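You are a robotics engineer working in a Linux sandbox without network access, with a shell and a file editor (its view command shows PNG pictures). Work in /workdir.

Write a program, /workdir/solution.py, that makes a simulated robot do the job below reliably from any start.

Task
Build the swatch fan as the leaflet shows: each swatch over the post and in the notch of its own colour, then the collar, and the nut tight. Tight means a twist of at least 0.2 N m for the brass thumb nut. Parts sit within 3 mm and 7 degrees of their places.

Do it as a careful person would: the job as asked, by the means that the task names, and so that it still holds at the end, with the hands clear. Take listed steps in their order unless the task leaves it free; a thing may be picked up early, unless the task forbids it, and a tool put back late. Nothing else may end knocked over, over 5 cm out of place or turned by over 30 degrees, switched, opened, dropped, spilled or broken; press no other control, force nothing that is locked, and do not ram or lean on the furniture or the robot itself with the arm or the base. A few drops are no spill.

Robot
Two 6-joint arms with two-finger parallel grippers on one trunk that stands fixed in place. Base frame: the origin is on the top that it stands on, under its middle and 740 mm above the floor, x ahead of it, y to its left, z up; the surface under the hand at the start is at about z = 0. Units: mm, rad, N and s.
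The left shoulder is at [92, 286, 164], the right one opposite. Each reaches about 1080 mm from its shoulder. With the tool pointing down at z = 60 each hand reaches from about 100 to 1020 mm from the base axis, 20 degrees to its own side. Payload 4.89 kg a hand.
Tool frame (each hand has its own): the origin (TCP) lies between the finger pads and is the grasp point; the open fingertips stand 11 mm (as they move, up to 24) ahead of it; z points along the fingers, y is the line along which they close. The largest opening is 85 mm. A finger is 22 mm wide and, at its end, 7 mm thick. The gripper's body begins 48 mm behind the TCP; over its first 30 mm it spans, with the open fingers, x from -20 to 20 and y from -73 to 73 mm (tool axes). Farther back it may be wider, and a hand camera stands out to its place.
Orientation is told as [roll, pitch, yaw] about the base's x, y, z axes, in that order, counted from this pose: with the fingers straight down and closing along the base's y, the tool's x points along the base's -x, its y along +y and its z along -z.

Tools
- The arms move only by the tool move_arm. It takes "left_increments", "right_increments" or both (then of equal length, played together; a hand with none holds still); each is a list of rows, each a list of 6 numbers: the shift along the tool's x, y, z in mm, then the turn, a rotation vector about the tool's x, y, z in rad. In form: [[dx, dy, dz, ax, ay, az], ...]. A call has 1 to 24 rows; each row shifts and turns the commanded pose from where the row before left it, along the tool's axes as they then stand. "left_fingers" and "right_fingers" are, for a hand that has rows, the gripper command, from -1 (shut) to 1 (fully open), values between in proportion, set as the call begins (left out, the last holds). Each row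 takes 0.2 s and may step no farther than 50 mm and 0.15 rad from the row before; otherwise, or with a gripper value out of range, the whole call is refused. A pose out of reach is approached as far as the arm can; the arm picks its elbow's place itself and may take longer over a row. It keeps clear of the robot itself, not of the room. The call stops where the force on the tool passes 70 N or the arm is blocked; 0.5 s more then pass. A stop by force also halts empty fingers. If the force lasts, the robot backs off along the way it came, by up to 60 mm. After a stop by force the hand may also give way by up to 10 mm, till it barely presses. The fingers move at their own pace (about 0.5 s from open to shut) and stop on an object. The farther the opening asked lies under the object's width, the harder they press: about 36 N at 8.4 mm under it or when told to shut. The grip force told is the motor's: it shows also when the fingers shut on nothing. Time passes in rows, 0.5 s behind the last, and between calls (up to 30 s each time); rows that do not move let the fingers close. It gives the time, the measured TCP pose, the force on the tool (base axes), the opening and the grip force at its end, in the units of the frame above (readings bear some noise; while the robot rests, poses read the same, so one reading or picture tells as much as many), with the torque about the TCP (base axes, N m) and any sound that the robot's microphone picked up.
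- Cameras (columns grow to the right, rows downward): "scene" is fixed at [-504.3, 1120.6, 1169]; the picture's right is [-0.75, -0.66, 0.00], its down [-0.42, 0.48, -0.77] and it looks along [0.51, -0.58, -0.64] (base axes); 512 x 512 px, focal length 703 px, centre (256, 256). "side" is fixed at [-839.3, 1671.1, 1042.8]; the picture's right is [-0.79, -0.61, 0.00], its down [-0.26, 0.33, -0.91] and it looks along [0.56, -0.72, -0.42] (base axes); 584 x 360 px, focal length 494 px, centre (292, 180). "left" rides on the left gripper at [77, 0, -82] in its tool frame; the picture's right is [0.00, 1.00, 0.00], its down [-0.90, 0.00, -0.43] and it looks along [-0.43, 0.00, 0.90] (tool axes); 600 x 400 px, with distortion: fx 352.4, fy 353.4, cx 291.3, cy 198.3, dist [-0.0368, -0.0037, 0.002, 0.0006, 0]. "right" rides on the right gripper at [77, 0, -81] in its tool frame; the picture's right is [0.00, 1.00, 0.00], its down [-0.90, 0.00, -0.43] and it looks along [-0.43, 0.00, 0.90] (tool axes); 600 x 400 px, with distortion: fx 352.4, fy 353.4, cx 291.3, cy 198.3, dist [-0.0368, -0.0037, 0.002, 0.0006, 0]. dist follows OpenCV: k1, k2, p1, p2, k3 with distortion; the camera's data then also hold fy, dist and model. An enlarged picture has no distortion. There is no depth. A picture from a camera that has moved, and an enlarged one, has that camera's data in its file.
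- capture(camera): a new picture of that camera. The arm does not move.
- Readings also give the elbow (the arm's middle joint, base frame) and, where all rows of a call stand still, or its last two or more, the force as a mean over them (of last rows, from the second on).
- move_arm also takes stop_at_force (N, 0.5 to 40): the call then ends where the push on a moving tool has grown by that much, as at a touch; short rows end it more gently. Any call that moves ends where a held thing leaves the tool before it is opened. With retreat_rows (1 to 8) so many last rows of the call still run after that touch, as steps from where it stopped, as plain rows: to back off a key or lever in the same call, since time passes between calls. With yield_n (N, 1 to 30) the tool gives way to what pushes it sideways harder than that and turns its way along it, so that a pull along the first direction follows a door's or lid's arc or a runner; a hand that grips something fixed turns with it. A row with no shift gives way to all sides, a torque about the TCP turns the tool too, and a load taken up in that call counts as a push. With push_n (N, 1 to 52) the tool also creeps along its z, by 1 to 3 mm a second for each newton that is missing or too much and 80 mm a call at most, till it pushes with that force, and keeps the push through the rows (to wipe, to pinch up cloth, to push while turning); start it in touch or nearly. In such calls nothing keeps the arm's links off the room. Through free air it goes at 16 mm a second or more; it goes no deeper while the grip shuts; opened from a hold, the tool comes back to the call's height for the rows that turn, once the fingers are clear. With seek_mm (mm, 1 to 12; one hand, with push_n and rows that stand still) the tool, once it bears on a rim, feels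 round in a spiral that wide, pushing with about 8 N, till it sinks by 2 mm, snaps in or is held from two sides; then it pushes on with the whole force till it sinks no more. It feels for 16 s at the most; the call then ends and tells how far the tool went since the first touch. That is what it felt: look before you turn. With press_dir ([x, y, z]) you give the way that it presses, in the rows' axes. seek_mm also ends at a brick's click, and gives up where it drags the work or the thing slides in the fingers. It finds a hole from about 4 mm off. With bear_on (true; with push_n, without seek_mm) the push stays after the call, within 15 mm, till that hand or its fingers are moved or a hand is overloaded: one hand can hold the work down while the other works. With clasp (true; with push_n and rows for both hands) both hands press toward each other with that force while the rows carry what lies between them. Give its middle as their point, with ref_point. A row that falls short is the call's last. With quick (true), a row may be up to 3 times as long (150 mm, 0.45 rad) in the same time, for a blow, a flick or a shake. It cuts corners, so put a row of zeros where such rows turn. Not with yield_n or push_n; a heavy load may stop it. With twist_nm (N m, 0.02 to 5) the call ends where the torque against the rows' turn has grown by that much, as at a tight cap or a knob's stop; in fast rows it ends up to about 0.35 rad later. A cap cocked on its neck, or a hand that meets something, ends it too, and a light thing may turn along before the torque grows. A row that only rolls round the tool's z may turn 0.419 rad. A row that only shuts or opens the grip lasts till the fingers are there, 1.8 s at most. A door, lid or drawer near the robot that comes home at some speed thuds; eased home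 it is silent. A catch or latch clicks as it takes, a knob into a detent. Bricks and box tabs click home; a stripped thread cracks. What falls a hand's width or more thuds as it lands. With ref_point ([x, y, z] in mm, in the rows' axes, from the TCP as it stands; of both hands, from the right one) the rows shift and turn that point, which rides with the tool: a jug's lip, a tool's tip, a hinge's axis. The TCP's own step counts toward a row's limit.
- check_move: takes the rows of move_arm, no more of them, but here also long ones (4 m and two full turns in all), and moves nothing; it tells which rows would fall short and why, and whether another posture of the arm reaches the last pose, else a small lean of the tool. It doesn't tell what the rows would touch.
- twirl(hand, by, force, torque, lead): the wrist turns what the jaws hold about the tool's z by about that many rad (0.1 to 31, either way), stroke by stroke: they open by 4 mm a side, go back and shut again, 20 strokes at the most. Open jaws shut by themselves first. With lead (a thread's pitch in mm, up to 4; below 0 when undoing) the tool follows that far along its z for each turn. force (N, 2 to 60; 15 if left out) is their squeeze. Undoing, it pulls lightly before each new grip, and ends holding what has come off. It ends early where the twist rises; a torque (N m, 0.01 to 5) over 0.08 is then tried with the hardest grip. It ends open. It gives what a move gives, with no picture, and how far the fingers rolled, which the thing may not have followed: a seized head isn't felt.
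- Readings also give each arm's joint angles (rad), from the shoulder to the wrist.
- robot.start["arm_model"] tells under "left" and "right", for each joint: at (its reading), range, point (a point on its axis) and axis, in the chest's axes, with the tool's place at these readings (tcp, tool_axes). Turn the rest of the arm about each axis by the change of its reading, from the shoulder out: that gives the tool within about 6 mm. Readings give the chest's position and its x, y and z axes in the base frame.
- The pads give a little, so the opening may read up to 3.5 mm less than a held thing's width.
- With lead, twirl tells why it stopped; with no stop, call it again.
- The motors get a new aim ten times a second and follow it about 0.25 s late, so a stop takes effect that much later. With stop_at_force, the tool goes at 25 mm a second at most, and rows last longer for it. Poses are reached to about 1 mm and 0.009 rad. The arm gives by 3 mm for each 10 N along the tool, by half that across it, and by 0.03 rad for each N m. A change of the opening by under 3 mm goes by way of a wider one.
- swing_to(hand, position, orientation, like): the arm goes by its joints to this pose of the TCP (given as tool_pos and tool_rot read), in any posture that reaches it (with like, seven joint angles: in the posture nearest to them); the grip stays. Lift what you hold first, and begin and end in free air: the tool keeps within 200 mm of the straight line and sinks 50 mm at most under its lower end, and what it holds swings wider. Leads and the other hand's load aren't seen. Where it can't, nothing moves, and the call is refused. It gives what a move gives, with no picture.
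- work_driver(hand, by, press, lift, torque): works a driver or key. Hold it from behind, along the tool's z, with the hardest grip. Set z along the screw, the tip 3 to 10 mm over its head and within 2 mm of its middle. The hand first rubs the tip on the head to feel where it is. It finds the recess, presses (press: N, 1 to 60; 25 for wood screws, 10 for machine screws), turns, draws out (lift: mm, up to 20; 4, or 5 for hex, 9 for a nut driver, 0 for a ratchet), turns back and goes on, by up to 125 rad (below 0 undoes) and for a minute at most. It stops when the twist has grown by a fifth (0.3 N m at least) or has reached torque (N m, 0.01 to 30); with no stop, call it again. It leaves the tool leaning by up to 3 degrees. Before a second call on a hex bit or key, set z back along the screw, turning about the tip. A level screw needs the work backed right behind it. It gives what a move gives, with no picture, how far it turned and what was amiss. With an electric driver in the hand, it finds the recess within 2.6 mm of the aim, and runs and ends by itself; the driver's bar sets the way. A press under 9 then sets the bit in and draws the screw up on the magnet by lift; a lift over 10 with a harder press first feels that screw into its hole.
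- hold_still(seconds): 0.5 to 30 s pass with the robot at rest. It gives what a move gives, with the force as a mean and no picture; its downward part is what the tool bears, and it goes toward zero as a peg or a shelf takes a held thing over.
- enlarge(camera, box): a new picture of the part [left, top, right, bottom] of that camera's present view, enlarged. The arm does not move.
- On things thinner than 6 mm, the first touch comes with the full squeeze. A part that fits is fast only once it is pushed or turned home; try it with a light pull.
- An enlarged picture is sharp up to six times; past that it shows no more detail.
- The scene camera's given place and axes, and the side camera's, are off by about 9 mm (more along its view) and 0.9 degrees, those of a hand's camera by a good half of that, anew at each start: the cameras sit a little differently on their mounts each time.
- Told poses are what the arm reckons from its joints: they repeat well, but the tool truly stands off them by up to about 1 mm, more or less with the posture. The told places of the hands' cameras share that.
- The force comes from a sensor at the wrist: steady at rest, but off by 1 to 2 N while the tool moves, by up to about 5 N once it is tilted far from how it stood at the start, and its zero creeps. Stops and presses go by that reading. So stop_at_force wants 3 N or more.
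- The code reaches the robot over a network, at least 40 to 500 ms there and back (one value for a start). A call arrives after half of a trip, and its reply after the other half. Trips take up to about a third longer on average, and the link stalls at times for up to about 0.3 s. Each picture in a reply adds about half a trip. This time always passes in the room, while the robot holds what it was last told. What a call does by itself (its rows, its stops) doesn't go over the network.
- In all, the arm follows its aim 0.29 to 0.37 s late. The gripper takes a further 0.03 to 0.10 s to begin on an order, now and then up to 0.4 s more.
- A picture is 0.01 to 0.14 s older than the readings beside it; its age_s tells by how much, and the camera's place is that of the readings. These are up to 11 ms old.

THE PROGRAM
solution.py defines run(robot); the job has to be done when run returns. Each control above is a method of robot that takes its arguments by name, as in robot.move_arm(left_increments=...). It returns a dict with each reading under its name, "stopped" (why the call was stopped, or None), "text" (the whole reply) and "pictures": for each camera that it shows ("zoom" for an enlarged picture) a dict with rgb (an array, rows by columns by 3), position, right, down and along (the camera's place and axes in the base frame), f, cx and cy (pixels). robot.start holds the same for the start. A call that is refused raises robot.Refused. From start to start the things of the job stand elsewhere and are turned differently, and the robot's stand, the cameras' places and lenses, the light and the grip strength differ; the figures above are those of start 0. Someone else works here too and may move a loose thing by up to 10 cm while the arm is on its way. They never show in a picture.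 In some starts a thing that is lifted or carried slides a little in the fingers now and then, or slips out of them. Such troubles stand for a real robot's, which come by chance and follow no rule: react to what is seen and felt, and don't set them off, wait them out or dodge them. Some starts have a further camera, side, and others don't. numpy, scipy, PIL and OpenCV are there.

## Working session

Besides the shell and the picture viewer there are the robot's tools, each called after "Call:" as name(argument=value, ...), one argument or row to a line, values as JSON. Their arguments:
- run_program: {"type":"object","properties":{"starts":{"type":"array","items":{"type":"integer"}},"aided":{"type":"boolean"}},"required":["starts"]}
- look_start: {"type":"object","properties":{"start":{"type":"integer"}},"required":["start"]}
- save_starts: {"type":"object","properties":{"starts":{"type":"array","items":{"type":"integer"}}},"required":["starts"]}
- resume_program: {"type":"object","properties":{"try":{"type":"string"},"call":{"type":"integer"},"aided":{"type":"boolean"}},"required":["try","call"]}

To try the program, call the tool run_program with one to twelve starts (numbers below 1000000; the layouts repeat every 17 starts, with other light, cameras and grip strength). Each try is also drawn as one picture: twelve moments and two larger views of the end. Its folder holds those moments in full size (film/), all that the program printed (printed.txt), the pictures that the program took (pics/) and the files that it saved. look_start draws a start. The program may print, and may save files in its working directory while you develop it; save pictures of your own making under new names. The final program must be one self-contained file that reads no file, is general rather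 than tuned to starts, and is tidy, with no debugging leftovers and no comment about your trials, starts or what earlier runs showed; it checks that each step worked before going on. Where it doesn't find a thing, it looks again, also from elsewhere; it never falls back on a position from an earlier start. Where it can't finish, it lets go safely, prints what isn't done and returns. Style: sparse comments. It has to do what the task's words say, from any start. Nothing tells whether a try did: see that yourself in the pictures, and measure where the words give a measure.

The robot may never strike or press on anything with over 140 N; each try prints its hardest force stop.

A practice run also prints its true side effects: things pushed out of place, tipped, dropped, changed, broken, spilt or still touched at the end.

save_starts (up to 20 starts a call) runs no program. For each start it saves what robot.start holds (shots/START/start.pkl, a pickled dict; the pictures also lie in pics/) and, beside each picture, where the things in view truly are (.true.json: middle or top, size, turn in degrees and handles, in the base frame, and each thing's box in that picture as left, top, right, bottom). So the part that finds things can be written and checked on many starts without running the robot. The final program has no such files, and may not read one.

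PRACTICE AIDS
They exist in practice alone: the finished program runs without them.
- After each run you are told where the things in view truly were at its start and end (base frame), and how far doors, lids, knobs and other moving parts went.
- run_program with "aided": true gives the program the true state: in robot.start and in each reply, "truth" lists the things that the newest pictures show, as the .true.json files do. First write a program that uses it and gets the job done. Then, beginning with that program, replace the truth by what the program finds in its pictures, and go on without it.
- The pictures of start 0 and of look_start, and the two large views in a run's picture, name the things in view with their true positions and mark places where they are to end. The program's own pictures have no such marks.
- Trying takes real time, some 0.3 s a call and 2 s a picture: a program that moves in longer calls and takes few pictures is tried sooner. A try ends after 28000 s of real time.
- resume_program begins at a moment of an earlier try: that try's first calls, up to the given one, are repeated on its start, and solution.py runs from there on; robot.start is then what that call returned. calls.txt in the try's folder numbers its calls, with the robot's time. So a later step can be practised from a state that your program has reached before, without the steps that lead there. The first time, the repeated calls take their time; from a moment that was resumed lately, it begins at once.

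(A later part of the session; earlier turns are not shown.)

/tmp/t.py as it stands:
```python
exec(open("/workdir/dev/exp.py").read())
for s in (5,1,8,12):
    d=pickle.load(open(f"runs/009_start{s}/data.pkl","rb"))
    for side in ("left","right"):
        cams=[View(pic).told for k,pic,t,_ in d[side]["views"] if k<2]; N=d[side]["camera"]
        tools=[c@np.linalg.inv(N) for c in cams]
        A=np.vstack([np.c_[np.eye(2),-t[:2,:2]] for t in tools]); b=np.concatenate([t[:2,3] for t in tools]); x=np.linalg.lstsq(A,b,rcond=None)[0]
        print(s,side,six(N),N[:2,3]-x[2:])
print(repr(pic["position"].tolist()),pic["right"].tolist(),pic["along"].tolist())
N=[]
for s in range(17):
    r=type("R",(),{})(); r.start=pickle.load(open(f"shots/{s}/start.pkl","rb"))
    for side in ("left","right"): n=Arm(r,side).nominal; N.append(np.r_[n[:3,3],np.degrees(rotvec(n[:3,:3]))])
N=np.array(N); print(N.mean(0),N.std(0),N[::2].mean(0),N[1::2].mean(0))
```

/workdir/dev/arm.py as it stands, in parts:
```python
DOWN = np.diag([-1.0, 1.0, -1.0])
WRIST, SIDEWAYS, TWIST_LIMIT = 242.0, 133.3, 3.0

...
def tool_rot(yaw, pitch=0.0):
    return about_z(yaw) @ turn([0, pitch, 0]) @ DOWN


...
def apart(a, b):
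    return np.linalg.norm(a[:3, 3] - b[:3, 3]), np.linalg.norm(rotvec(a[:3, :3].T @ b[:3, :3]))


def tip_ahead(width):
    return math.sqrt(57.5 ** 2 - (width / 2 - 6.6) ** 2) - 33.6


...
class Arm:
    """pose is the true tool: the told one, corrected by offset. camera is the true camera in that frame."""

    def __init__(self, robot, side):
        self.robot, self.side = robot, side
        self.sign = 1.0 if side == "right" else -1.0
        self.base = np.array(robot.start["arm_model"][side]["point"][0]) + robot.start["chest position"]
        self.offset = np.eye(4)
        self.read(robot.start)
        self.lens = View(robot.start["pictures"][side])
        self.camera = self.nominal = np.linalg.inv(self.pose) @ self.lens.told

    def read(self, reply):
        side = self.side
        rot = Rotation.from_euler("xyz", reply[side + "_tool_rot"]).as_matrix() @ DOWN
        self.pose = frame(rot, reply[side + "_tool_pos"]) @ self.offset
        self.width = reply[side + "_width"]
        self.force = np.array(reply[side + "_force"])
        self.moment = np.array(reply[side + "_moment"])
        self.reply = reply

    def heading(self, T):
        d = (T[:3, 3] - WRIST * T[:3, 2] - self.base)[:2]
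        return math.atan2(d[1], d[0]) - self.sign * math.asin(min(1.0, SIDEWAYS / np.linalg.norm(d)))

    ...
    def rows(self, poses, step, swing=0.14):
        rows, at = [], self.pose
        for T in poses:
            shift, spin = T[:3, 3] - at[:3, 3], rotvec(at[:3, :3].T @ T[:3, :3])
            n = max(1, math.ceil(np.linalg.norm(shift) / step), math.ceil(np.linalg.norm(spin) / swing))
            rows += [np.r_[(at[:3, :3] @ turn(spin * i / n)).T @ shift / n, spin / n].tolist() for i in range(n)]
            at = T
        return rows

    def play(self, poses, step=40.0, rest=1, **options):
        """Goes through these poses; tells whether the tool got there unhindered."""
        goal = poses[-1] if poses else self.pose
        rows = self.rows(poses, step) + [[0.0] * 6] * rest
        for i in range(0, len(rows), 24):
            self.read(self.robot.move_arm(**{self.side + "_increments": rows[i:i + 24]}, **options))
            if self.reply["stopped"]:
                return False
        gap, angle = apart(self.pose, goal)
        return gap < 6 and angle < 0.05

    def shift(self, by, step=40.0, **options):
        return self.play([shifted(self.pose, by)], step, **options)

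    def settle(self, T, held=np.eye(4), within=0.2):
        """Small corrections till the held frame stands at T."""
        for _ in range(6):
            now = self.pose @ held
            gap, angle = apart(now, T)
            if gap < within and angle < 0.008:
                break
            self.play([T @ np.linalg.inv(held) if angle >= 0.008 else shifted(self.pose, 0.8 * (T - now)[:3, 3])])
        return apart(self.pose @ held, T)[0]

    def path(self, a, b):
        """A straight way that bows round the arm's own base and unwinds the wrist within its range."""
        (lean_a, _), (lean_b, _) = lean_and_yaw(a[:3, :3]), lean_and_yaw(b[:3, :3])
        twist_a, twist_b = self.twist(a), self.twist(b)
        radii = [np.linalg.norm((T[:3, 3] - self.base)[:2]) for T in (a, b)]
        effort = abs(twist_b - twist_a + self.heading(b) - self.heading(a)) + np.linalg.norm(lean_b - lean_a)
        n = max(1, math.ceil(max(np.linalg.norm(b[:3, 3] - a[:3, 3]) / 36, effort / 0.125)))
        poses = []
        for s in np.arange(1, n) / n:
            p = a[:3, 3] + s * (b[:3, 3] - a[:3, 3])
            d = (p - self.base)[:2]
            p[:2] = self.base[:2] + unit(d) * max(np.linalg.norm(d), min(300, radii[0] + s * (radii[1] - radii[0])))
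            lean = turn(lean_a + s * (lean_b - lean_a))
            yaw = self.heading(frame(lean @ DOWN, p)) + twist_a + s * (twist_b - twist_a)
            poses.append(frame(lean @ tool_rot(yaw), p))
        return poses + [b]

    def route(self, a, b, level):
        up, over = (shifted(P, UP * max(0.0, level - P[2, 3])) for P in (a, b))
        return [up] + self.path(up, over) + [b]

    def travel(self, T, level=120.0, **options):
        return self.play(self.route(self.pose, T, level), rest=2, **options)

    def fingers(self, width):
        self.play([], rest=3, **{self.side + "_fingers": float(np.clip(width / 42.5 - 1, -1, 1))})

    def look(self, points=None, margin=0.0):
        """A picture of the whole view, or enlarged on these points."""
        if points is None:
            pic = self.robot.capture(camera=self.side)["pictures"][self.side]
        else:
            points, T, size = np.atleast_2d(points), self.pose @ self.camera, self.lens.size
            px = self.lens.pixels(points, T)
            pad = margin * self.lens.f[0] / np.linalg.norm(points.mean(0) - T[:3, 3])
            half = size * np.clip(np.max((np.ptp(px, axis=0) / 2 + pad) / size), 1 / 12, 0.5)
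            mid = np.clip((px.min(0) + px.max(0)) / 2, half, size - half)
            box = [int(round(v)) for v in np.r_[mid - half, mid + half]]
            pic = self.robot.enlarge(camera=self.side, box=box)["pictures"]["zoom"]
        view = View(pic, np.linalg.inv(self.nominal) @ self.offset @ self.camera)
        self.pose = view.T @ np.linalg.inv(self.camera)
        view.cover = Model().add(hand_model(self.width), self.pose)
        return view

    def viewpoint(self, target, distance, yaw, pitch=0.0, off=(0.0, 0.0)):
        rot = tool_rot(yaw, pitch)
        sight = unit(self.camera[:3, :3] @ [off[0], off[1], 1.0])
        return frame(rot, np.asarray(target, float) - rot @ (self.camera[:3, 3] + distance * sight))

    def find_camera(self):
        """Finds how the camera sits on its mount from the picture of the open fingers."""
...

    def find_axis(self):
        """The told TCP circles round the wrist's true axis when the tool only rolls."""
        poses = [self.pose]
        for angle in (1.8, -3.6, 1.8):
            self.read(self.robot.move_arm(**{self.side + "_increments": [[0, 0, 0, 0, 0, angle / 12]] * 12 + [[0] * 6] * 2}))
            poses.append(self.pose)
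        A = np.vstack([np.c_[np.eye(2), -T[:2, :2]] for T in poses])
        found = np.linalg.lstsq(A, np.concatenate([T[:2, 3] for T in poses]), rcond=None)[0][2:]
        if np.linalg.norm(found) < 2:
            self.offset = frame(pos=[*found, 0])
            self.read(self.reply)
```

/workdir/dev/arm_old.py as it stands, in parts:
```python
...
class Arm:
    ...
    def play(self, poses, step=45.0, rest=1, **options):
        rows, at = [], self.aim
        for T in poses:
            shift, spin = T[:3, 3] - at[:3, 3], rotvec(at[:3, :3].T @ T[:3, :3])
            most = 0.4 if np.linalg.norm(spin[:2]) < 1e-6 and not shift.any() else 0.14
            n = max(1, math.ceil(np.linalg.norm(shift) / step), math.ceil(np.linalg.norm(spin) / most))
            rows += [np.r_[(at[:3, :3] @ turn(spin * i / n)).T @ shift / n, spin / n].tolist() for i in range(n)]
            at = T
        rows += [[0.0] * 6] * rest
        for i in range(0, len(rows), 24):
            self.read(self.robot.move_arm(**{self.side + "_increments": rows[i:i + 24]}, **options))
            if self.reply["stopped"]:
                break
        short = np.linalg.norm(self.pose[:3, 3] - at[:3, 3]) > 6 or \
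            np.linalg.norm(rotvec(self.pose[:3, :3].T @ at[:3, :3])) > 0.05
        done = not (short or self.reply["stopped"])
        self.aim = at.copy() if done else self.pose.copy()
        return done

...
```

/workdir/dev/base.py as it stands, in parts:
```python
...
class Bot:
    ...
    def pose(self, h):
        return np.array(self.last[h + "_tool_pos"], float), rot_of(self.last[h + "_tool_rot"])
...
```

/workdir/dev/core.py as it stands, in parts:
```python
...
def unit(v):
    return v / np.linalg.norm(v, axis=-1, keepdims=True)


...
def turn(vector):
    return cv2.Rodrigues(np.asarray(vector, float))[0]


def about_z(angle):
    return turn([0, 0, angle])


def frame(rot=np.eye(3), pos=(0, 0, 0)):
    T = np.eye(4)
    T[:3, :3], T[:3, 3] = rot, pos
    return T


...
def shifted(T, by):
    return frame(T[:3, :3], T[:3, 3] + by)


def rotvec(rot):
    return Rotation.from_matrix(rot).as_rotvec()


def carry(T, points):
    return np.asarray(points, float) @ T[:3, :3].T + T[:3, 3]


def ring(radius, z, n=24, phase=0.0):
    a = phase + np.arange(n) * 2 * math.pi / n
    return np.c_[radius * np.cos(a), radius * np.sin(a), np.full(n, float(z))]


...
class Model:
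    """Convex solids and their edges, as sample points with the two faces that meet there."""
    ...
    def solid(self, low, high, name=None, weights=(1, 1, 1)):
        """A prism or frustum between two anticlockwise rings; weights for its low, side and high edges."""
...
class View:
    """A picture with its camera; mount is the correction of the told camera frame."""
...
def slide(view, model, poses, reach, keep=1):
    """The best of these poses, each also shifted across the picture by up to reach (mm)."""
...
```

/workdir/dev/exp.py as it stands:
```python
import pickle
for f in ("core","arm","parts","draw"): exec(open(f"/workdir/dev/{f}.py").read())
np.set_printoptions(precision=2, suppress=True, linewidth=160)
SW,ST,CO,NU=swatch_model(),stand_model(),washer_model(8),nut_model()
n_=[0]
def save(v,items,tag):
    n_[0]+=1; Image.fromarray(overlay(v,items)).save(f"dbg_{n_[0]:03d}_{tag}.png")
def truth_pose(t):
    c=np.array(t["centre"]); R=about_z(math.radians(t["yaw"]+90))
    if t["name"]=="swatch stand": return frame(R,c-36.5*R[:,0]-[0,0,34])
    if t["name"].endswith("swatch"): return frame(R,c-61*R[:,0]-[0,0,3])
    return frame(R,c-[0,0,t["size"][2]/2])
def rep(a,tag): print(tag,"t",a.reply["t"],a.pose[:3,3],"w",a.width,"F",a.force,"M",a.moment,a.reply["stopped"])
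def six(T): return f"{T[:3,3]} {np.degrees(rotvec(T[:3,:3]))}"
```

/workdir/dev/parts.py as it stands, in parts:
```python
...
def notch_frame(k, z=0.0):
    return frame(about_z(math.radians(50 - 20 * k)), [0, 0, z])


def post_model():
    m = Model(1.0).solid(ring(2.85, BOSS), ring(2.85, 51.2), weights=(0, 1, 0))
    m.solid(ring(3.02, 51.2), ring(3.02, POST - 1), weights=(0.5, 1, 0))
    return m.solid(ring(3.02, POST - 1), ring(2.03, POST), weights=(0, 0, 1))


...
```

```bash
cd /workdir
sed -i '/^print(repr/d' /tmp/t.py; python3 /tmp/t.py | tail -1
python3 - <<'E'
s=open("/workdir/dev/arm.py").read()
s=s[:s.index("    def find_axis")].rstrip()+"\n"
s=s.replace('''    """pose is the true tool: the told one, corrected by offset. camera is the true camera in that frame."""
''','''    """pose is where the tool stands, aim where it was told to go, camera the camera's frame on the tool."""
''').replace('''        self.offset = np.eye(4)
        self.read(robot.start)
''','''        self.bias = np.zeros(3)
        self.read(robot.start)
        self.aim = self.pose
''').replace('''frame(rot, reply[side + "_tool_pos"]) @ self.offset''','''frame(rot, self.bias + reply[side + "_tool_pos"])''')
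s=s.replace("rows, at = [], self.pose","rows, at = [], self.aim")
i=s.index("    def play("); j=s.index("    def path(")
s=s[:i]+'''    def play(self, poses, step=40.0, rest=1, **options):
        """Goes through these poses; tells whether the tool got there unhindered."""
        goal = poses[-1] if poses else self.aim
        rows = self.rows(poses, step) + [[0.0] * 6] * rest
        for i in range(0, len(rows), 24):
            self.read(self.robot.move_arm(**{self.side + "_increments": rows[i:i + 24]}, **options))
            if self.reply["stopped"]:
                break
        gap, angle = apart(self.pose, goal)
        arrived = gap < 6 and angle < 0.05 and not self.reply["stopped"]
        line = (goal - self.aim)[:3, 3]
        if arrived:
            self.aim = goal
        elif len(poses) == 1 and angle < 0.05 and line.any():
            self.aim = shifted(goal, unit(line) * (unit(line) @ (self.pose - goal)[:3, 3]))
        else:
            self.aim = self.pose
        return arrived

    def shift(self, by, step=40.0, **options):
        return self.play([shifted(self.aim, by)], step, **options)

    def trust(self, share):
        """Takes this share of the gap between aim and pose as an error in the aim, the rest as the joints' sticking."""
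        lag = rotvec(self.pose[:3, :3] @ self.aim[:3, :3].T)
        self.aim = frame(turn(share * lag) @ self.aim[:3, :3], self.aim[:3, 3] + share * (self.pose - self.aim)[:3, 3])

'''+s[j:]
s=s.replace("self.route(self.pose, T, level)","self.route(self.aim, T, level)")
s=s.replace('''        view = View(pic, np.linalg.inv(self.nominal) @ self.offset @ self.camera)
        self.pose = view.T @ np.linalg.inv(self.camera)
''','''        view = View(pic, np.linalg.inv(self.nominal) @ self.camera)
        seen = view.told @ np.linalg.inv(self.nominal)
        self.bias, self.pose = self.bias + (seen - self.pose)[:3, 3], seen
''')
open("/workdir/dev/arm.py","w").write(s)
E
cat > solution.py <<'E'
exec(open("/workdir/dev/exp.py").read())
inv=np.linalg.inv
def run(robot):
    truth={t["name"]:truth_pose(t) for t in robot.start["truth"]}
    arms={s:Arm(robot,s) for s in ("left","right")}
    a,o=arms["right"],arms["left"]
    o.travel(frame(tool_rot(0.5),[400,600,220]),level=290)
    S=truth["swatch stand"]
    a.travel(frame(tool_rot(0.5),[330,-100,250]),level=290)
    print("cam",a.find_camera())
    V=[]; h=a.heading(frame(DOWN,S[:3,3]))
    for tw in (0,1.6):
        a.travel(a.viewpoint(carry(S,[30,0,20]),250,h+tw,0,(0,-.15))); V.append(a.look(carry(S,[[-20,0,0],[40,90,0],[40,-90,0],[100,0,0],[0,0,68]]),5))
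    S,q=fit(V,ST,S,[5,5,3,.03,.03,.05]); print("stand",six(S),q)
    for v in V: save(v,[(ST,S)],"stand")
    built=Model().add(ST,np.eye(4)); top=Model().add(post_model(),np.eye(4)).solid(ring(12,10),ring(12,18))
    k=0; T=truth["red swatch"]; model=SW; seat=notch_frame(k,18+5*k); r,w,tipz=30,12,-1.0
    G=frame(DOWN,[r,0,tip_ahead(w)+tipz])
    a.fingers(w+12); a.travel(shifted(T@G,[0,0,30]))
    v=a.look(carry(T,[[0,0,0],[50,0,0]]),18); a.trust(.7)
    T,q=fit([v],model,slide(v,model,[T],10)[0],[5,5,2,.01,.01,.05]); print("=====",six(T),q)
    T=frame(about_z(math.atan2(T[1,0],T[0,0])),T[:3,3])
    a.play([shifted(T@G,[0,0,8])]); ok=a.play([T@G],step=2,stop_at_force=4); rep(a,"down"); a.fingers(0); rep(a,"shut"); print(a.reply["right_gripper_force"])
    H0=inv(a.pose)@T
    def held(H,views,tag):
        v=views[-1]; P,q=fit(views,model,slide(v,model,[a.pose@H],4)[0],[3,.5,1.5,.02,.05,.02],reaches=(1.5,1,.7,.4,.3,.3),pivot=(r,0,2)); H=inv(a.pose)@P
        print(" held",tag,six(inv(H0)@H),round(q,2),a.width); return H
    a.shift([0,0,30],step=15); H=held(H0,[a.look(carry(a.pose@H0,[[0,0,0],[r*.7,0,0]]),16)],"lift")
    up=lambda z,dx=0,dy=0:(S@frame(seat[:3,:3],[0,0,z])@frame(pos=[dx,dy,0]))
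    for dx,dy,opts in [(0,0,{}),(.7,0,{}),(0,.7,{}),(-1.1,0,{}),(0,-1.1,{}),(1.6,0,{}),(0,1.6,{}),(-1.1,0,dict(yield_n=1.5)),(0,-1.1,dict(yield_n=1.5))]:
        print("#### offset",dx,dy,opts)
        a.travel(up(POST+8,22,0)@inv(H),level=0 if a.pose[2,3]>90 else 125)
        zoom=a.look(np.vstack([carry(a.pose@H,[[0,0,0],[20,0,0]]),carry(S,[[0,0,POST],[0,0,seat[2,3]]])]),14); a.trust(.5)
        H=held(H,[zoom],"aside"); zoom.cover.add(model,a.pose@H)
        S2,q2=fit([zoom],top,S,[1,1,.01,1e-4,1e-4,1e-4],reaches=(1.5,1,.6,.4,.3,.3))
        print(" post",(inv(S)@S2)[:3,3],round(q2,2)); S=S2
        zoom.cover=None; save(zoom,[(model,a.pose@H),(top,S)],"aside")
        a.play([up(POST+4,dx,dy)@inv(H)]); print("   part at",(inv(S@seat)@a.pose@H)[:3,3]+[0,0,18])
        for z,step in ((POST-3,.8),(POST-12,1.5),(POST-20,1),(30,3)):
            ok=a.play([up(z,dx,dy)@inv(H)],step=step,stop_at_force=6,**opts); print("   part at",(inv(S@seat)@a.pose@H)[:3,3]+[0,0,18],"F",(S@seat)[:3,:3].T@a.force,(a.reply["stopped"] or "")[:60])
            if opts: a.trust(1)
            if not ok: break
        a.play([shifted(a.aim,[0,0,POST+8-18-(inv(S@seat)@a.pose@H)[2,3]])],step=4)
E
```

```text
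[ 76.99  -0.23 -81.44 -19.98 -19.98  88.37] [0.76 0.55 1.27 0.06 0.07 0.05] [ 76.93  -0.27 -80.67 -19.98 -19.98  88.38] [ 77.05  -0.2  -82.21 -19.98 -19.98  88.37]
```

Call:
run_program(
  starts=[11,8],
  aided=true,
)

```text
start 11: the program ran to its end; ended at 131 s after 76 calls; force stops 0; side effects: fan red is still touched; picture: runs/013_start11/film.png
truly, at the start (base frame, mm): swatch stand middle [267.0, -37.0, 40.0], turned -180.0 degrees; red swatch middle [374.0, -277.0, 18.0], turned -90.0 degrees; orange swatch middle [372.0, 163.0, 18.0], turned -90.0 degrees; yellow swatch middle [375.0, -397.0, 18.0], turned -90.0 degrees; green swatch middle [372.0, 223.0, 18.0], turned -90.0 degrees; blue swatch middle [375.0, -337.0, 18.0], turned -90.0 degrees; purple swatch middle [373.0, 103.0, 18.0], turned -90.0 degrees; steel collar middle [450.0, -55.0, 10.0], turned 180.0 degrees; brass thumb nut middle [460.0, -211.0, 13.0], turned -106.0 degrees; swatch fan leaflet middle [624.0, -97.0, 133.0], turned -85.0 degrees; grey work board middle [342.0, -87.0, 8.0], turned -90.0 degrees
truly, at the end (base frame, mm): swatch stand middle [267.0, -37.0, 40.0], turned -180.0 degrees; red swatch middle [312.0, -41.0, 85.0], turned -130.0 degrees; orange swatch middle [372.0, 163.0, 18.0], turned -90.0 degrees; yellow swatch middle [375.0, -397.0, 18.0], turned -90.0 degrees; green swatch middle [372.0, 223.0, 18.0], turned -90.0 degrees; blue swatch middle [375.0, -337.0, 18.0], turned -90.0 degrees; purple swatch middle [373.0, 103.0, 18.0], turned -90.0 degrees; steel collar middle [450.0, -55.0, 10.0], turned 180.0 degrees; brass thumb nut middle [460.0, -211.0, 13.0], turned -106.0 degrees; grey work board middle [342.0, -87.0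, 8.0], turned -90.0 degrees; folded purple t-shirt middle [272.0, 708.0, 29.0], turned -89.0 degrees; folded purple t-shirt middle [279.0, 711.0, 9.0], turned -91.0 degrees; swatch fan leaflet middle [624.0, -97.0, 133.0], turned -85.0 degrees
#### offset 0.7 0 {}
 held aside [ 0.14 -0.08  0.23] [ 0.01 -0.05  0.2 ] 0.87 11.9
 post [-0.06  0.18  0.  ] 0.49
   part at [ 0.15 -0.07 71.67]
   part at [ 0.3  -0.11 64.37] F [0.08 0.07 0.5 ] 
   part at [ 0.49 -0.36 55.97] F [-0.42  0.04  0.2 ] 
   part at [ 0.45 -0.02 48.07] F [-0.09 -0.2   0.4 ] 
   part at [ 0.38 -0.13 29.57] F [-0.01 -0.14  0.6 ] 
#### offset 0 0.7 {}
 held aside [ 0.12 -0.07  0.25] [-0.01 -0.06  0.18] 0.87 11.9
 post [-0.08 -0.13 -0.  ] 0.54
   part at [-0.61  0.19 72.3 ]
   part at [-0.3   0.26 65.07] F [-0.08 -0.06 -0.1 ] 
   part at [-0.18 -0.06 55.97] F [ 0.28 -0.02  0.1 ] 
   part at [-0.43  0.04 51.13] F [ 0.13 -0.15  1.2 ] stopped in row 7 (right hand): the force on the tool changed
#### offset -1.1 0 {}
 held aside [ 0.13 -0.08  0.25] [ 0.   -0.04  0.24] 0.89 11.9
 post [ 0.23  0.04 -0.  ] 0.56
   part at [-1.89 -0.34 72.14]
   part at [-1.86 -0.28 67.8 ] F [0.6  0.37 0.1 ] stopped in row 10 (right hand): the force on the tool change
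#### offset 0 -1.1 {}
 held aside [ 0.15 -0.07  0.23] [ 0.03 -0.09  0.23] 0.88 11.9
 post [-0.24 -0.38 -0.  ] 0.55
   part at [-0.65 -1.38 72.55]
   part at [-0.11 -0.44 65.29] F [0.3  2.6  1.09] 
   part at [ 0.03 -0.63 55.59] F [ 0.06 -0.08  0.  ] 
   part at [-0.17 -0.56 47.49] F [0.01 0.14 0.3 ] 
   part at [-0.09 -0.55 29.29] F [-0.12  0.3   0.7 ] 
#### offset 1.6 0 {}
 held aside [ 0.15 -0.08  0.23] [ 0.01 -0.07  0.24] 0.88 11.9
 post [ 0.02 -0.16 -0.  ] 0.49
   part at [ 1.25 -0.29 71.95]
   part at [ 1.08 -0.28 67.1 ] F [-0.7   0.06  0.8 ] stopped in row 9 (right hand): the force on the tool changed
#### offset 0 1.6 {}
 held aside [ 0.11 -0.09  0.26] [0.   0.01 0.29] 0.87 11.9
 post [-0.16  0.03  0.  ] 0.55
   part at [-0.31  2.34 71.93]
   part at [-0.39  2.26 68.03] F [ 0.28 -0.02  1.  ] stopped in row 9 (right hand): the force on the tool changed
#### offset -1.1 0 {'yield_n': 1.5}
 held aside [ 0.12 -0.08  0.27] [ 0.02 -0.05  0.29] 0.87 11.9
 post [0.03 0.16 0.  ] 0.55
   part at [-1.03  0.12 72.01]
   part at [-0.5  -0.06 66.35] F [ 0.81 -0.49  0.6 ] 
   part at [-0.64 -0.03 56.35] F [0.86 0.07 0.2 ] 
   part at [-0.8  -0.17 51.01] F [0.73 0.22 0.7 ] stopped in row 8 (right hand): the force on the tool changed
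#### offset 0 -1.1 {'yield_n': 1.5}
 held aside [ 0.14 -0.07  0.25] [ 0.02 -0.09  0.3 ] 0.87 11.9
 post [ 0.26 -0.22 -0.  ] 0.52
   part at [-0.09 -1.32 72.12]
   part at [ 0.07 -1.06 67.92] F [ 0.18 -0.37  0.7 ] stopped in row 10 (right hand): the force on the tool change

start 8: the program ran to its end; ended at 147 s after 80 calls; force stops 0; side effects: fan red is still touched; picture: runs/013_start8/film.png
truly, at the start (base frame, mm): swatch stand middle [378.0, -18.0, 40.0], turned 180.0 degrees; red swatch middle [385.0, -266.0, 18.0], turned -92.0 degrees; orange swatch middle [401.0, 174.0, 18.0], turned -92.0 degrees; yellow swatch middle [381.0, -386.0, 18.0], turned -92.0 degrees; green swatch middle [403.0, 234.0, 18.0], turned -92.0 degrees; blue swatch middle [383.0, -326.0, 18.0], turned -92.0 degrees; purple swatch middle [398.0, 114.0, 18.0], turned -92.0 degrees; steel collar middle [482.0, 295.0, 10.0], turned 97.0 degrees; brass thumb nut middle [249.0, -132.0, 13.0], turned -165.0 degrees; grey work board middle [361.0, -75.0, 8.0], turned -92.0 degrees; swatch fan leaflet middle [643.0, -66.0, 133.0], turned -90.0 degrees
truly, at the end (base frame, mm): swatch stand middle [379.0, -18.0, 40.0], turned 180.0 degrees; red swatch middle [425.0, -23.0, 84.0], turned -130.0 degrees; orange swatch middle [401.0, 174.0, 18.0], turned -92.0 degrees; yellow swatch middle [381.0, -386.0, 18.0], turned -92.0 degrees; green swatch middle [403.0, 234.0, 18.0], turned -92.0 degrees; blue swatch middle [383.0, -326.0, 18.0], turned -92.0 degrees; purple swatch middle [398.0, 114.0, 18.0], turned -92.0 degrees; steel collar middle [482.0, 295.0, 10.0], turned 97.0 degrees; brass thumb nut middle [249.0, -132.0, 13.0], turned -165.0 degrees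; grey work board middle [361.0, -75.0, 8.0], turned -92.0 degrees; swatch fan leaflet middle [643.0, -66.0, 133.0], turned -90.0 degrees; folded purple t-shirt middle [272.0, 708.0, 29.0], turned -89.0 degrees; folded purple t-shirt middle [279.0, 711.0, 9.0], turned -91.0 degrees
 -0.08 50.22] F [-0.22 -0.04  0.8 ] stopped in row 9 (right hand): the force on the tool changed
#### offset 0 0.7 {}
 held aside [-0.34  0.29  0.83] [-0.18  0.5   0.24] 0.79 12.1
 post [ 0.   -0.04 -0.  ] 0.47
   part at [ 0.34  0.45 72.18]
   part at [ 0.33  0.32 65.08] F [ 0.67  0.3  -0.1 ] 
   part at [ 0.44  0.51 55.68] F [ 0.63 -0.12  0.31] 
   part at [ 0.24  0.44 47.58] F [ 0.53 -0.47  0.21] 
   part at [ 0.18  0.24 29.98] F [ 0.17 -0.51 -0.09] 
#### offset -1.1 0 {}
 held aside [-0.35  0.29  0.81] [-0.24  0.52  0.29] 0.8 12.1
 post [-0.05  0.13 -0.  ] 0.5
   part at [-0.96 -0.09 71.04]
   part at [-0.62 -0.32 64.14] F [1.27 0.82 0.4 ] 
   part at [-0.81 -0.25 55.14] F [0.39 0.46 0.2 ] 
   part at [-0.33 -0.19 50.35] F [ 0.04 -0.2   1.4 ] stopped in row 10 (right hand): the force on the tool change
#### offset 0 -1.1 {}
 held aside [-0.37  0.29  0.86] [-0.26  0.52  0.33] 0.84 12.1
 post [ 0.29 -0.02 -0.  ] 0.45
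   part at [ 0.76 -1.65 72.44]
   part at [ 0.81 -1.7  67.44] F [0.49 0.04 0.9 ] stopped in row 9 (right hand): the force on the tool changed
#### offset 1.6 0 {}
 held aside [-0.35  0.29  0.87] [-0.23  0.51  0.36] 0.8 12.1
 post [-0.12 -0.1  -0.  ] 0.51
   part at [ 1.44 -0.26 72.15]
   part at [ 1.42 -0.37 67.43] F [-0.7   0.52  3.59] 
   part at [ 0.57  0.11 56.62] F [-2.48  0.15  1.28] 
   part at [ 0.72  0.02 48.72] F [-2.3  -0.99  1.89] 
   part at [ 0.88 -0.25 30.23] F [-3.17  0.35  0.87] 
#### offset 0 1.6 {}
 held aside [-0.42  0.29  2.49] [-0.08  2.89  0.4 ] 0.79 12.1
 post [ 0.22  0.73 -0.  ] 0.5
   part at [ 0.09  1.16 72.29]
   part at [-0.24  0.93 66.6 ] F [-0.03 -2.29  4.82] 
   part at [-0.15  0.73 55.93] F [ 0.38 -2.79  1.53] 
   part at [ 0.16  0.51 50.25] F [ 0.23 -0.58  0.61] stopped in row 10 (right hand): the force on the tool change
#### offset -1.1 0 {'yield_n': 1.5}
 held aside [-0.49  0.28  2.6 ] [-0.04  3.27  0.44] 0.83 12.1
 post [0.25 0.25 0.  ] 0.4
   part at [-0.4  -0.26 71.98]
   part at [-0.26 -0.58 64.88] F [0.63 0.8  0.5 ] 
   part at [-0.51  0.34 55.81] F [ 1.   -0.72  0.42] 
   part at [-0.6   0.11 50.37] F [ 0.51 -0.61  0.11] stopped in row 9 (right hand): the force on the tool changed
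#### offset 0 -1.1 {'yield_n': 1.5}
 held aside [-0.5   0.28  2.65] [-0.06  3.33  0.49] 0.82 12.1
 post [0.22 0.2  0.  ] 0.4
   part at [ 0.08 -1.32 72.33]
   part at [ 0.11 -1.29 67.56] F [-0.11 -0.96  2.61] 
   part at [ 0.03 -1.4  66.28] F [-0.5  -0.03 -0.3 ] stopped in row 5 (right hand): the force on the tool changed
```

```bash
cd /workdir; cat runs/013_start11/printed.txt runs/013_start8/printed.txt
```

```text
cam 0.9763316374461529
stand [267.18  -0.26   6.46] [  0.17   0.02 -90.  ] 0.43867353144197885
===== [ 313.26 -277.53   15.6 ] [ 0.02 -0.09  0.18] 0.7602251263238665
down t 25.8 [ 343.4  -277.6    38.42] w 24.1 F [0.2 0.2 0.3] M [-0.02  0.    0.03] None
shut t 27.3 [ 343.4  -277.6    38.42] w 11.9 F [ 0.1 -0.3  0.2] M [ 0.04 -0.01  0.02] None
31.6
 held lift [ 0.26 -0.15 -0.16] [-0.02 -0.28  0.09] 0.88 11.9
#### offset 0 0 {}
 held aside [ 0.11 -0.13  0.26] [0.04 0.02 0.14] 0.87 11.9
 post [ 0.36 -0.54  0.  ] 0.52
   part at [-0.32 -0.47 71.71]
   part at [-0.3  -0.35 64.91] F [-0.09 -0.2   0.2 ] 
   part at [-0.44 -0.36 55.71] F [-0.09 -0.21 -0.1 ] 
   part at [-0.39 -0.6  47.61] F [0.36 0.04 0.6 ] 
   part at [-0.36 -0.36 29.61] F [-0.17 -0.27  0.1 ] 
#### offset 0.7 0 {}
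 held aside [ 0.14 -0.08  0.23] [ 0.01 -0.05  0.2 ] 0.87 11.9
 post [-0.06  0.18  0.  ] 0.49
   part at [ 0.15 -0.07 71.67]
   part at [ 0.3  -0.11 64.37] F [0.08 0.07 0.5 ] 
   part at [ 0.49 -0.36 55.97] F [-0.42  0.04  0.2 ] 
   part at [ 0.45 -0.02 48.07] F [-0.09 -0.2   0.4 ] 
   part at [ 0.38 -0.13 29.57] F [-0.01 -0.14  0.6 ] 
#### offset 0 0.7 {}
 held aside [ 0.12 -0.07  0.25] [-0.01 -0.06  0.18] 0.87 11.9
 post [-0.08 -0.13 -0.  ] 0.54
   part at [-0.61  0.19 72.3 ]
   part at [-0.3   0.26 65.07] F [-0.08 -0.06 -0.1 ] 
   part at [-0.18 -0.06 55.97] F [ 0.28 -0.02  0.1 ] 
   part at [-0.43  0.04 51.13] F [ 0.13 -0.15  1.2 ] stopped in row 7 (right hand): the force on the tool changed
#### offset -1.1 0 {}
 held aside [ 0.13 -0.08  0.25] [ 0.   -0.04  0.24] 0.89 11.9
 post [ 0.23  0.04 -0.  ] 0.56
   part at [-1.89 -0.34 72.14]
   part at [-1.86 -0.28 67.8 ] F [0.6  0.37 0.1 ] stopped in row 10 (right hand): the force on the tool change
#### offset 0 -1.1 {}
 held aside [ 0.15 -0.07  0.23] [ 0.03 -0.09  0.23] 0.88 11.9
 post [-0.24 -0.38 -0.  ] 0.55
   part at [-0.65 -1.38 72.55]
   part at [-0.11 -0.44 65.29] F [0.3  2.6  1.09] 
   part at [ 0.03 -0.63 55.59] F [ 0.06 -0.08  0.  ] 
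   part at [-0.17 -0.56 47.49] F [0.01 0.14 0.3 ] 
   part at [-0.09 -0.55 29.29] F [-0.12  0.3   0.7 ] 
#### offset 1.6 0 {}
 held aside [ 0.15 -0.08  0.23] [ 0.01 -0.07  0.24] 0.88 11.9
 post [ 0.02 -0.16 -0.  ] 0.49
   part at [ 1.25 -0.29 71.95]
   part at [ 1.08 -0.28 67.1 ] F [-0.7   0.06  0.8 ] stopped in row 9 (right hand): the force on the tool changed
#### offset 0 1.6 {}
 held aside [ 0.11 -0.09  0.26] [0.   0.01 0.29] 0.87 11.9
 post [-0.16  0.03  0.  ] 0.55
   part at [-0.31  2.34 71.93]
   part at [-0.39  2.26 68.03] F [ 0.28 -0.02  1.  ] stopped in row 9 (right hand): the force on the tool changed
#### offset -1.1 0 {'yield_n': 1.5}
 held aside [ 0.12 -0.08  0.27] [ 0.02 -0.05  0.29] 0.87 11.9
 post [0.03 0.16 0.  ] 0.55
   part at [-1.03  0.12 72.01]
   part at [-0.5  -0.06 66.35] F [ 0.81 -0.49  0.6 ] 
   part at [-0.64 -0.03 56.35] F [0.86 0.07 0.2 ] 
   part at [-0.8  -0.17 51.01] F [0.73 0.22 0.7 ] stopped in row 8 (right hand): the force on the tool changed
#### offset 0 -1.1 {'yield_n': 1.5}
 held aside [ 0.14 -0.07  0.25] [ 0.02 -0.09  0.3 ] 0.87 11.9
 post [ 0.26 -0.22 -0.  ] 0.52
   part at [-0.09 -1.32 72.12]
   part at [ 0.07 -1.06 67.92] F [ 0.18 -0.37  0.7 ] stopped in row 10 (right hand): the force on the tool change
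cam 0.9932974641281077
stand [377.52  18.61   7.26] [  0.58   0.64 -90.09] 0.38282417395621066
===== [ 324.41 -263.55   15.54] [-0.   -0.06 -2.33] 0.7260580708763817
down t 24.7 [ 353.77 -264.21   39.08] w 23.6 F [-0.5  0.3  0.3] M [-0.05 -0.06  0.01] None
shut t 26.2 [ 353.77 -264.21   38.98] w 12.1 F [ 0.5  0.  -0.2] M [-0.01  0.08  0.  ] None
19.3
 held lift [ 0.02  0.35 -0.08] [-0.12 -0.15  0.04] 0.9 12.1
#### offset 0 0 {}
 held aside [-0.32  0.33  0.69] [-0.11  0.38  0.15] 0.81 12.1
 post [-0.91  0.91 -0.  ] 0.43
   part at [-0.25  0.16 71.32]
   part at [-0.07  0.01 64.16] F [ 0.44  0.1  -0.1 ] 
   part at [-0.24  0.01 55.32] F [-0.04  0.36 -0.  ] 
   part at [-0.25  0.08 46.95] F [0.48 0.67 0.3 ] 
   part at [ 0.15  0.09 29.16] F [-0.14  0.01 -0.1 ] 
#### offset 0.7 0 {}
 held aside [-0.36  0.3   0.75] [-0.1   0.41  0.22] 0.82 12.1
 post [ 0.1   0.23 -0.  ] 0.45
   part at [ 0.99 -0.33 71.74]
   part at [ 0.53  0.07 64.93] F [-1.01  0.73  0.58] 
   part at [ 0.44 -0.07 55.77] F [0.25 0.48 0.6 ] 
   part at [ 0.6  -0.08 50.22] F [-0.22 -0.04  0.8 ] stopped in row 9 (right hand): the force on the tool changed
#### offset 0 0.7 {}
 held aside [-0.34  0.29  0.83] [-0.18  0.5   0.24] 0.79 12.1
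 post [ 0.   -0.04 -0.  ] 0.47
   part at [ 0.34  0.45 72.18]
   part at [ 0.33  0.32 65.08] F [ 0.67  0.3  -0.1 ] 
   part at [ 0.44  0.51 55.68] F [ 0.63 -0.12  0.31] 
   part at [ 0.24  0.44 47.58] F [ 0.53 -0.47  0.21] 
   part at [ 0.18  0.24 29.98] F [ 0.17 -0.51 -0.09] 
#### offset -1.1 0 {}
 held aside [-0.35  0.29  0.81] [-0.24  0.52  0.29] 0.8 12.1
 post [-0.05  0.13 -0.  ] 0.5
   part at [-0.96 -0.09 71.04]
   part at [-0.62 -0.32 64.14] F [1.27 0.82 0.4 ] 
   part at [-0.81 -0.25 55.14] F [0.39 0.46 0.2 ] 
   part at [-0.33 -0.19 50.35] F [ 0.04 -0.2   1.4 ] stopped in row 10 (right hand): the force on the tool change
#### offset 0 -1.1 {}
 held aside [-0.37  0.29  0.86] [-0.26  0.52  0.33] 0.84 12.1
 post [ 0.29 -0.02 -0.  ] 0.45
   part at [ 0.76 -1.65 72.44]
   part at [ 0.81 -1.7  67.44] F [0.49 0.04 0.9 ] stopped in row 9 (right hand): the force on the tool changed
#### offset 1.6 0 {}
 held aside [-0.35  0.29  0.87] [-0.23  0.51  0.36] 0.8 12.1
 post [-0.12 -0.1  -0.  ] 0.51
   part at [ 1.44 -0.26 72.15]
   part at [ 1.42 -0.37 67.43] F [-0.7   0.52  3.59] 
   part at [ 0.57  0.11 56.62] F [-2.48  0.15  1.28] 
   part at [ 0.72  0.02 48.72] F [-2.3  -0.99  1.89] 
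   part at [ 0.88 -0.25 30.23] F [-3.17  0.35  0.87] 
#### offset 0 1.6 {}
 held aside [-0.42  0.29  2.49] [-0.08  2.89  0.4 ] 0.79 12.1
 post [ 0.22  0.73 -0.  ] 0.5
   part at [ 0.09  1.16 72.29]
   part at [-0.24  0.93 66.6 ] F [-0.03 -2.29  4.82] 
   part at [-0.15  0.73 55.93] F [ 0.38 -2.79  1.53] 
   part at [ 0.16  0.51 50.25] F [ 0.23 -0.58  0.61] stopped in row 10 (right hand): the force on the tool change
#### offset -1.1 0 {'yield_n': 1.5}
 held aside [-0.49  0.28  2.6 ] [-0.04  3.27  0.44] 0.83 12.1
 post [0.25 0.25 0.  ] 0.4
   part at [-0.4  -0.26 71.98]
   part at [-0.26 -0.58 64.88] F [0.63 0.8  0.5 ] 
   part at [-0.51  0.34 55.81] F [ 1.   -0.72  0.42] 
   part at [-0.6   0.11 50.37] F [ 0.51 -0.61  0.11] stopped in row 9 (right hand): the force on the tool changed
#### offset 0 -1.1 {'yield_n': 1.5}
 held aside [-0.5   0.28  2.65] [-0.06  3.33  0.49] 0.82 12.1
 post [0.22 0.2  0.  ] 0.4
   part at [ 0.08 -1.32 72.33]
   part at [ 0.11 -1.29 67.56] F [-0.11 -0.96  2.61] 
   part at [ 0.03 -1.4  66.28] F [-0.5  -0.03 -0.3 ] stopped in row 5 (right hand): the force on the tool changed
```

```bash
cd /workdir
python3 - <<'E'
s=open("/workdir/dev/arm.py").read()
s=s.replace('''        self.camera = self.nominal = np.linalg.inv(self.pose) @ self.lens.told
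''','''        self.camera = self.nominal = frame(self.pose[:3, :3].T @ self.lens.told[:3, :3], CAMERA)
''').replace("WRIST, SIDEWAYS,","CAMERA = (76.9, 0.0, -81.9)\nWRIST, SIDEWAYS,")
open("/workdir/dev/arm.py","w").write(s)
s=open("/workdir/solution.py").read()
i=s.index("    for dx,dy,opts in")
s=s[:i]+'''    for n,(dx,dy,how) in enumerate([(.8,0,"w"),(0,.8,"w"),(-.8,0,"w"),(0,-.8,"w"),(.6,.6,"w"),(-.6,.6,"w"),(.8,0,"s"),(0,.8,"s"),(-.8,0,"s"),(1.8,0,"s")]):
        print("#### offset",dx,dy,how)
        a.travel(up(POST+8,22,0)@inv(H),level=0 if a.pose[2,3]>90 else 125)
        zoom=a.look(np.vstack([carry(a.pose@H,[[0,0,0],[20,0,0]]),carry(S,[[0,0,POST],[0,0,seat[2,3]]])]),14); a.trust(.5)
        H=held(H,[zoom],"aside"); zoom.cover.add(model,a.pose@H)
        S2,q2=fit([zoom],top,S,[1,1,.01,1e-4,1e-4,1e-4],reaches=(1.5,1,.6,.4,.3,.3))
        print(" post",(inv(S)@S2)[:3,3],round(q2,2)); S=S2
        at=lambda:(inv(S@seat)@a.pose@H)[:3,3]+[0,0,18]
        say=lambda t:print("   ",t,at(),"F",(S@seat)[:3,:3].T@a.force,(a.reply["stopped"] or "")[:200 if t=="seek" else 20])
        a.play([up(POST+4,dx*(n==9),0)@inv(H)])
        ok=a.play([up(POST-4,dx*(n==9),0)@inv(H)],step=.8,stop_at_force=4); say("tip")
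        if ok:
            a.play([up(55,dx,dy)@inv(H)],step=2,stop_at_force=4); say("55")
            ok=a.play([up(47,dx,dy)@inv(H)],step=.7,stop_at_force=3); say("step")
        if not ok and how=="w":
            p=at(); z=p[2]-1.0; ang=math.atan2(-p[1],-p[0])
            for i in range(6):
                d=1.0*np.array([math.cos(ang),math.sin(ang)]); ang+=2.1
                a.play([up(z,*d)@inv(H),up(z,0,0)@inv(H)],step=.4); say("wiggle")
                ok=a.play([up(47)@inv(H)],step=.7,stop_at_force=3); say("step")
                if ok: break
        elif not ok:
            a.play([],rest=2,seek_mm=2,push_n=3); say("seek"); print(a.reply["text"][-300:]); a.trust(1)
        a.play([shifted(a.aim,[0,0,POST+8-at()[2]])],step=4)
'''
open("/workdir/solution.py","w").write(s)
E
```

```text
(no output)
```

Call:
run_program(
  starts=[8],
  aided=true,
)

```text
start 8: the program ran to its end; ended at 213 s after 100 calls; force stops 0; side effects: none; picture: runs/014_start8/film.png
truly, at the start (base frame, mm): swatch stand middle [378.0, -18.0, 40.0], turned 180.0 degrees; red swatch middle [385.0, -266.0, 18.0], turned -92.0 degrees; orange swatch middle [401.0, 174.0, 18.0], turned -92.0 degrees; yellow swatch middle [381.0, -386.0, 18.0], turned -92.0 degrees; green swatch middle [403.0, 234.0, 18.0], turned -92.0 degrees; blue swatch middle [383.0, -326.0, 18.0], turned -92.0 degrees; purple swatch middle [398.0, 114.0, 18.0], turned -92.0 degrees; steel collar middle [482.0, 295.0, 10.0], turned 97.0 degrees; brass thumb nut middle [249.0, -132.0, 13.0], turned -165.0 degrees; grey work board middle [361.0, -75.0, 8.0], turned -92.0 degrees; swatch fan leaflet middle [643.0, -66.0, 133.0], turned -90.0 degrees
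truly, at the end (base frame, mm): swatch stand middle [378.0, -18.0, 40.0], turned 180.0 degrees; red swatch middle [424.0, -20.0, 32.0], turned -130.0 degrees; orange swatch middle [401.0, 174.0, 18.0], turned -92.0 degrees; yellow swatch middle [381.0, -386.0, 18.0], turned -92.0 degrees; green swatch middle [403.0, 234.0, 18.0], turned -92.0 degrees; blue swatch middle [383.0, -326.0, 18.0], turned -92.0 degrees; purple swatch middle [399.0, 114.0, 18.0], turned -92.0 degrees; steel collar middle [482.0, 295.0, 10.0], turned 97.0 degrees; brass thumb nut middle [249.0, -132.0, 13.0], turned -165.0 degrees; grey work board middle [361.0, -75.0, 8.0], turned -92.0 degrees; swatch fan leaflet middle [643.0, -66.0, 133.0], turned -90.0 degrees; folded purple t-shirt middle [272.0, 708.0, 29.0], turned -89.0 degrees; folded purple t-shirt middle [279.0, 711.0, 9.0], turned -91.0 degrees
2 -0.  ] stopped in row 9 (ri
    wiggle [-0.03  0.66 50.  ] F [ 0.55 -1.11 -0.2 ] 
    step [ 0.03  0.59 47.3 ] F [-0.14  0.01  0.8 ] 
#### offset 0.6 0.6 w
 held aside [-0.33 -0.17  1.36] [-0.23  2.2   0.42] 0.81 12.1
 post [-0.03 -0.07  0.  ] 0.4
    tip [ 0.21  0.29 64.41] F [ 0.53 -0.47  0.3 ] 
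    55 [ 0.68  0.33 54.51] F [0.09 0.21 0.1 ] 
    step [ 0.49  0.71 52.21] F [ 0.98 -0.22  1.4 ] stopped in row 8 (ri
    wiggle [-0.3   0.53 51.01] F [ 0.28 -0.94 -0.1 ] 
    step [ 0.39  0.58 46.91] F [ 0.12 -0.29  0.2 ] 
#### offset -0.6 0.6 w
 held aside [-0.37 -0.18  1.47] [-0.31  2.51  0.44] 0.83 12.1
 post [0.09 0.3  0.  ] 0.49
    tip [ 0.02  0.05 68.  ] F [ 0.3  -0.66 -0.2 ] stopped in row 9 (ri
    wiggle [-0.   -0.46 67.27] F [ 0.41 -0.17 -0.1 ] 
    step [ 0.41 -0.19 54.87] F [-0.66 -0.3  -0.4 ] stopped in row 21 (r
    wiggle [-0.66  0.16 67.77] F [ 0.02 -0.64 -0.7 ] 
    step [ 0.12 -0.02 47.77] F [ 0.43 -0.82  1.1 ] 
#### offset 0.8 0 s
 held aside [-0.37 -0.18  1.45] [-0.35  2.51  0.43] 0.82 12.1
 post [ 0.07 -0.02  0.  ] 0.39
    tip [ 0.23  0.28 64.46] F [-0.   0.  -0.2] 
    55 [ 0.57  0.3  59.46] F [ 0.23  0.19 -0.1 ] stopped in row 5 (ri
    step [ 0.64  0.25 59.36] F [-0.36 -0.04 -0.3 ] stopped in row 3 (ri
    seek [ 0.38  0.17 19.24] F [-0.3  -0.26  0.7 ] stopped in row 2 (right hand): it sank and bears again, or is held from two sides; the commanded pose is now the measured one
1.571, -4.363]
the right tool went since the first touch: [0.1, -0.2, -33.3]
chest position: [0.2, 0.0, 164.0]
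chest axes: [[1.0, 0.0, 0.0], [0.0, 1.0, 0.0], [0.0, 0.0, 1.0]]
stopped in row 2 (right hand): it sank and bears again, or is held from two sides; the commanded pose is now the measured one
#### offset 0 0.8 s
 held aside [3.74 4.45 3.23] [-0.49  3.28  0.13] 0.14 0.0
 post [0.15 0.28 0.  ] 0.5
    tip [ 0.21 -0.03 64.59] F [ 0.12 -0.29  0.6 ] 
    55 [ 0.02  0.64 55.29] F [ 0.29  0.12 -0.5 ] 
    step [ 0.63  0.53 46.49] F [ 0.49 -0.11  0.6 ] 
#### offset -0.8 0 s
 held aside [6.32 8.63 3.44] [-0.34  2.42 -0.25] 0.19 0.0
 post [-0.32  0.16  0.  ] 0.45
    tip [ 1.2   0.59 64.17] F [0.08 0.06 0.4 ] 
    55 [ 0.25  0.61 54.58] F [-0.05  0.22  1.  ] 
    step [ 0.27  0.26 46.27] F [0.23 0.19 1.  ] 
#### offset 1.8 0 s
 held aside [ 7.88 11.11  4.45] [-0.05  3.09 -0.37] 0.16 0.0
 post [ 0.22 -0.1   0.  ] 0.42
    tip [ 2.51  0.07 64.35] F [0.44 0.11 0.9 ] 
    55 [ 2.69 -0.   55.24] F [ 0.61 -0.4   0.4 ] 
    step [ 3.49 -0.34 46.84] F [ 0.38  0.32 -0.  ]
```

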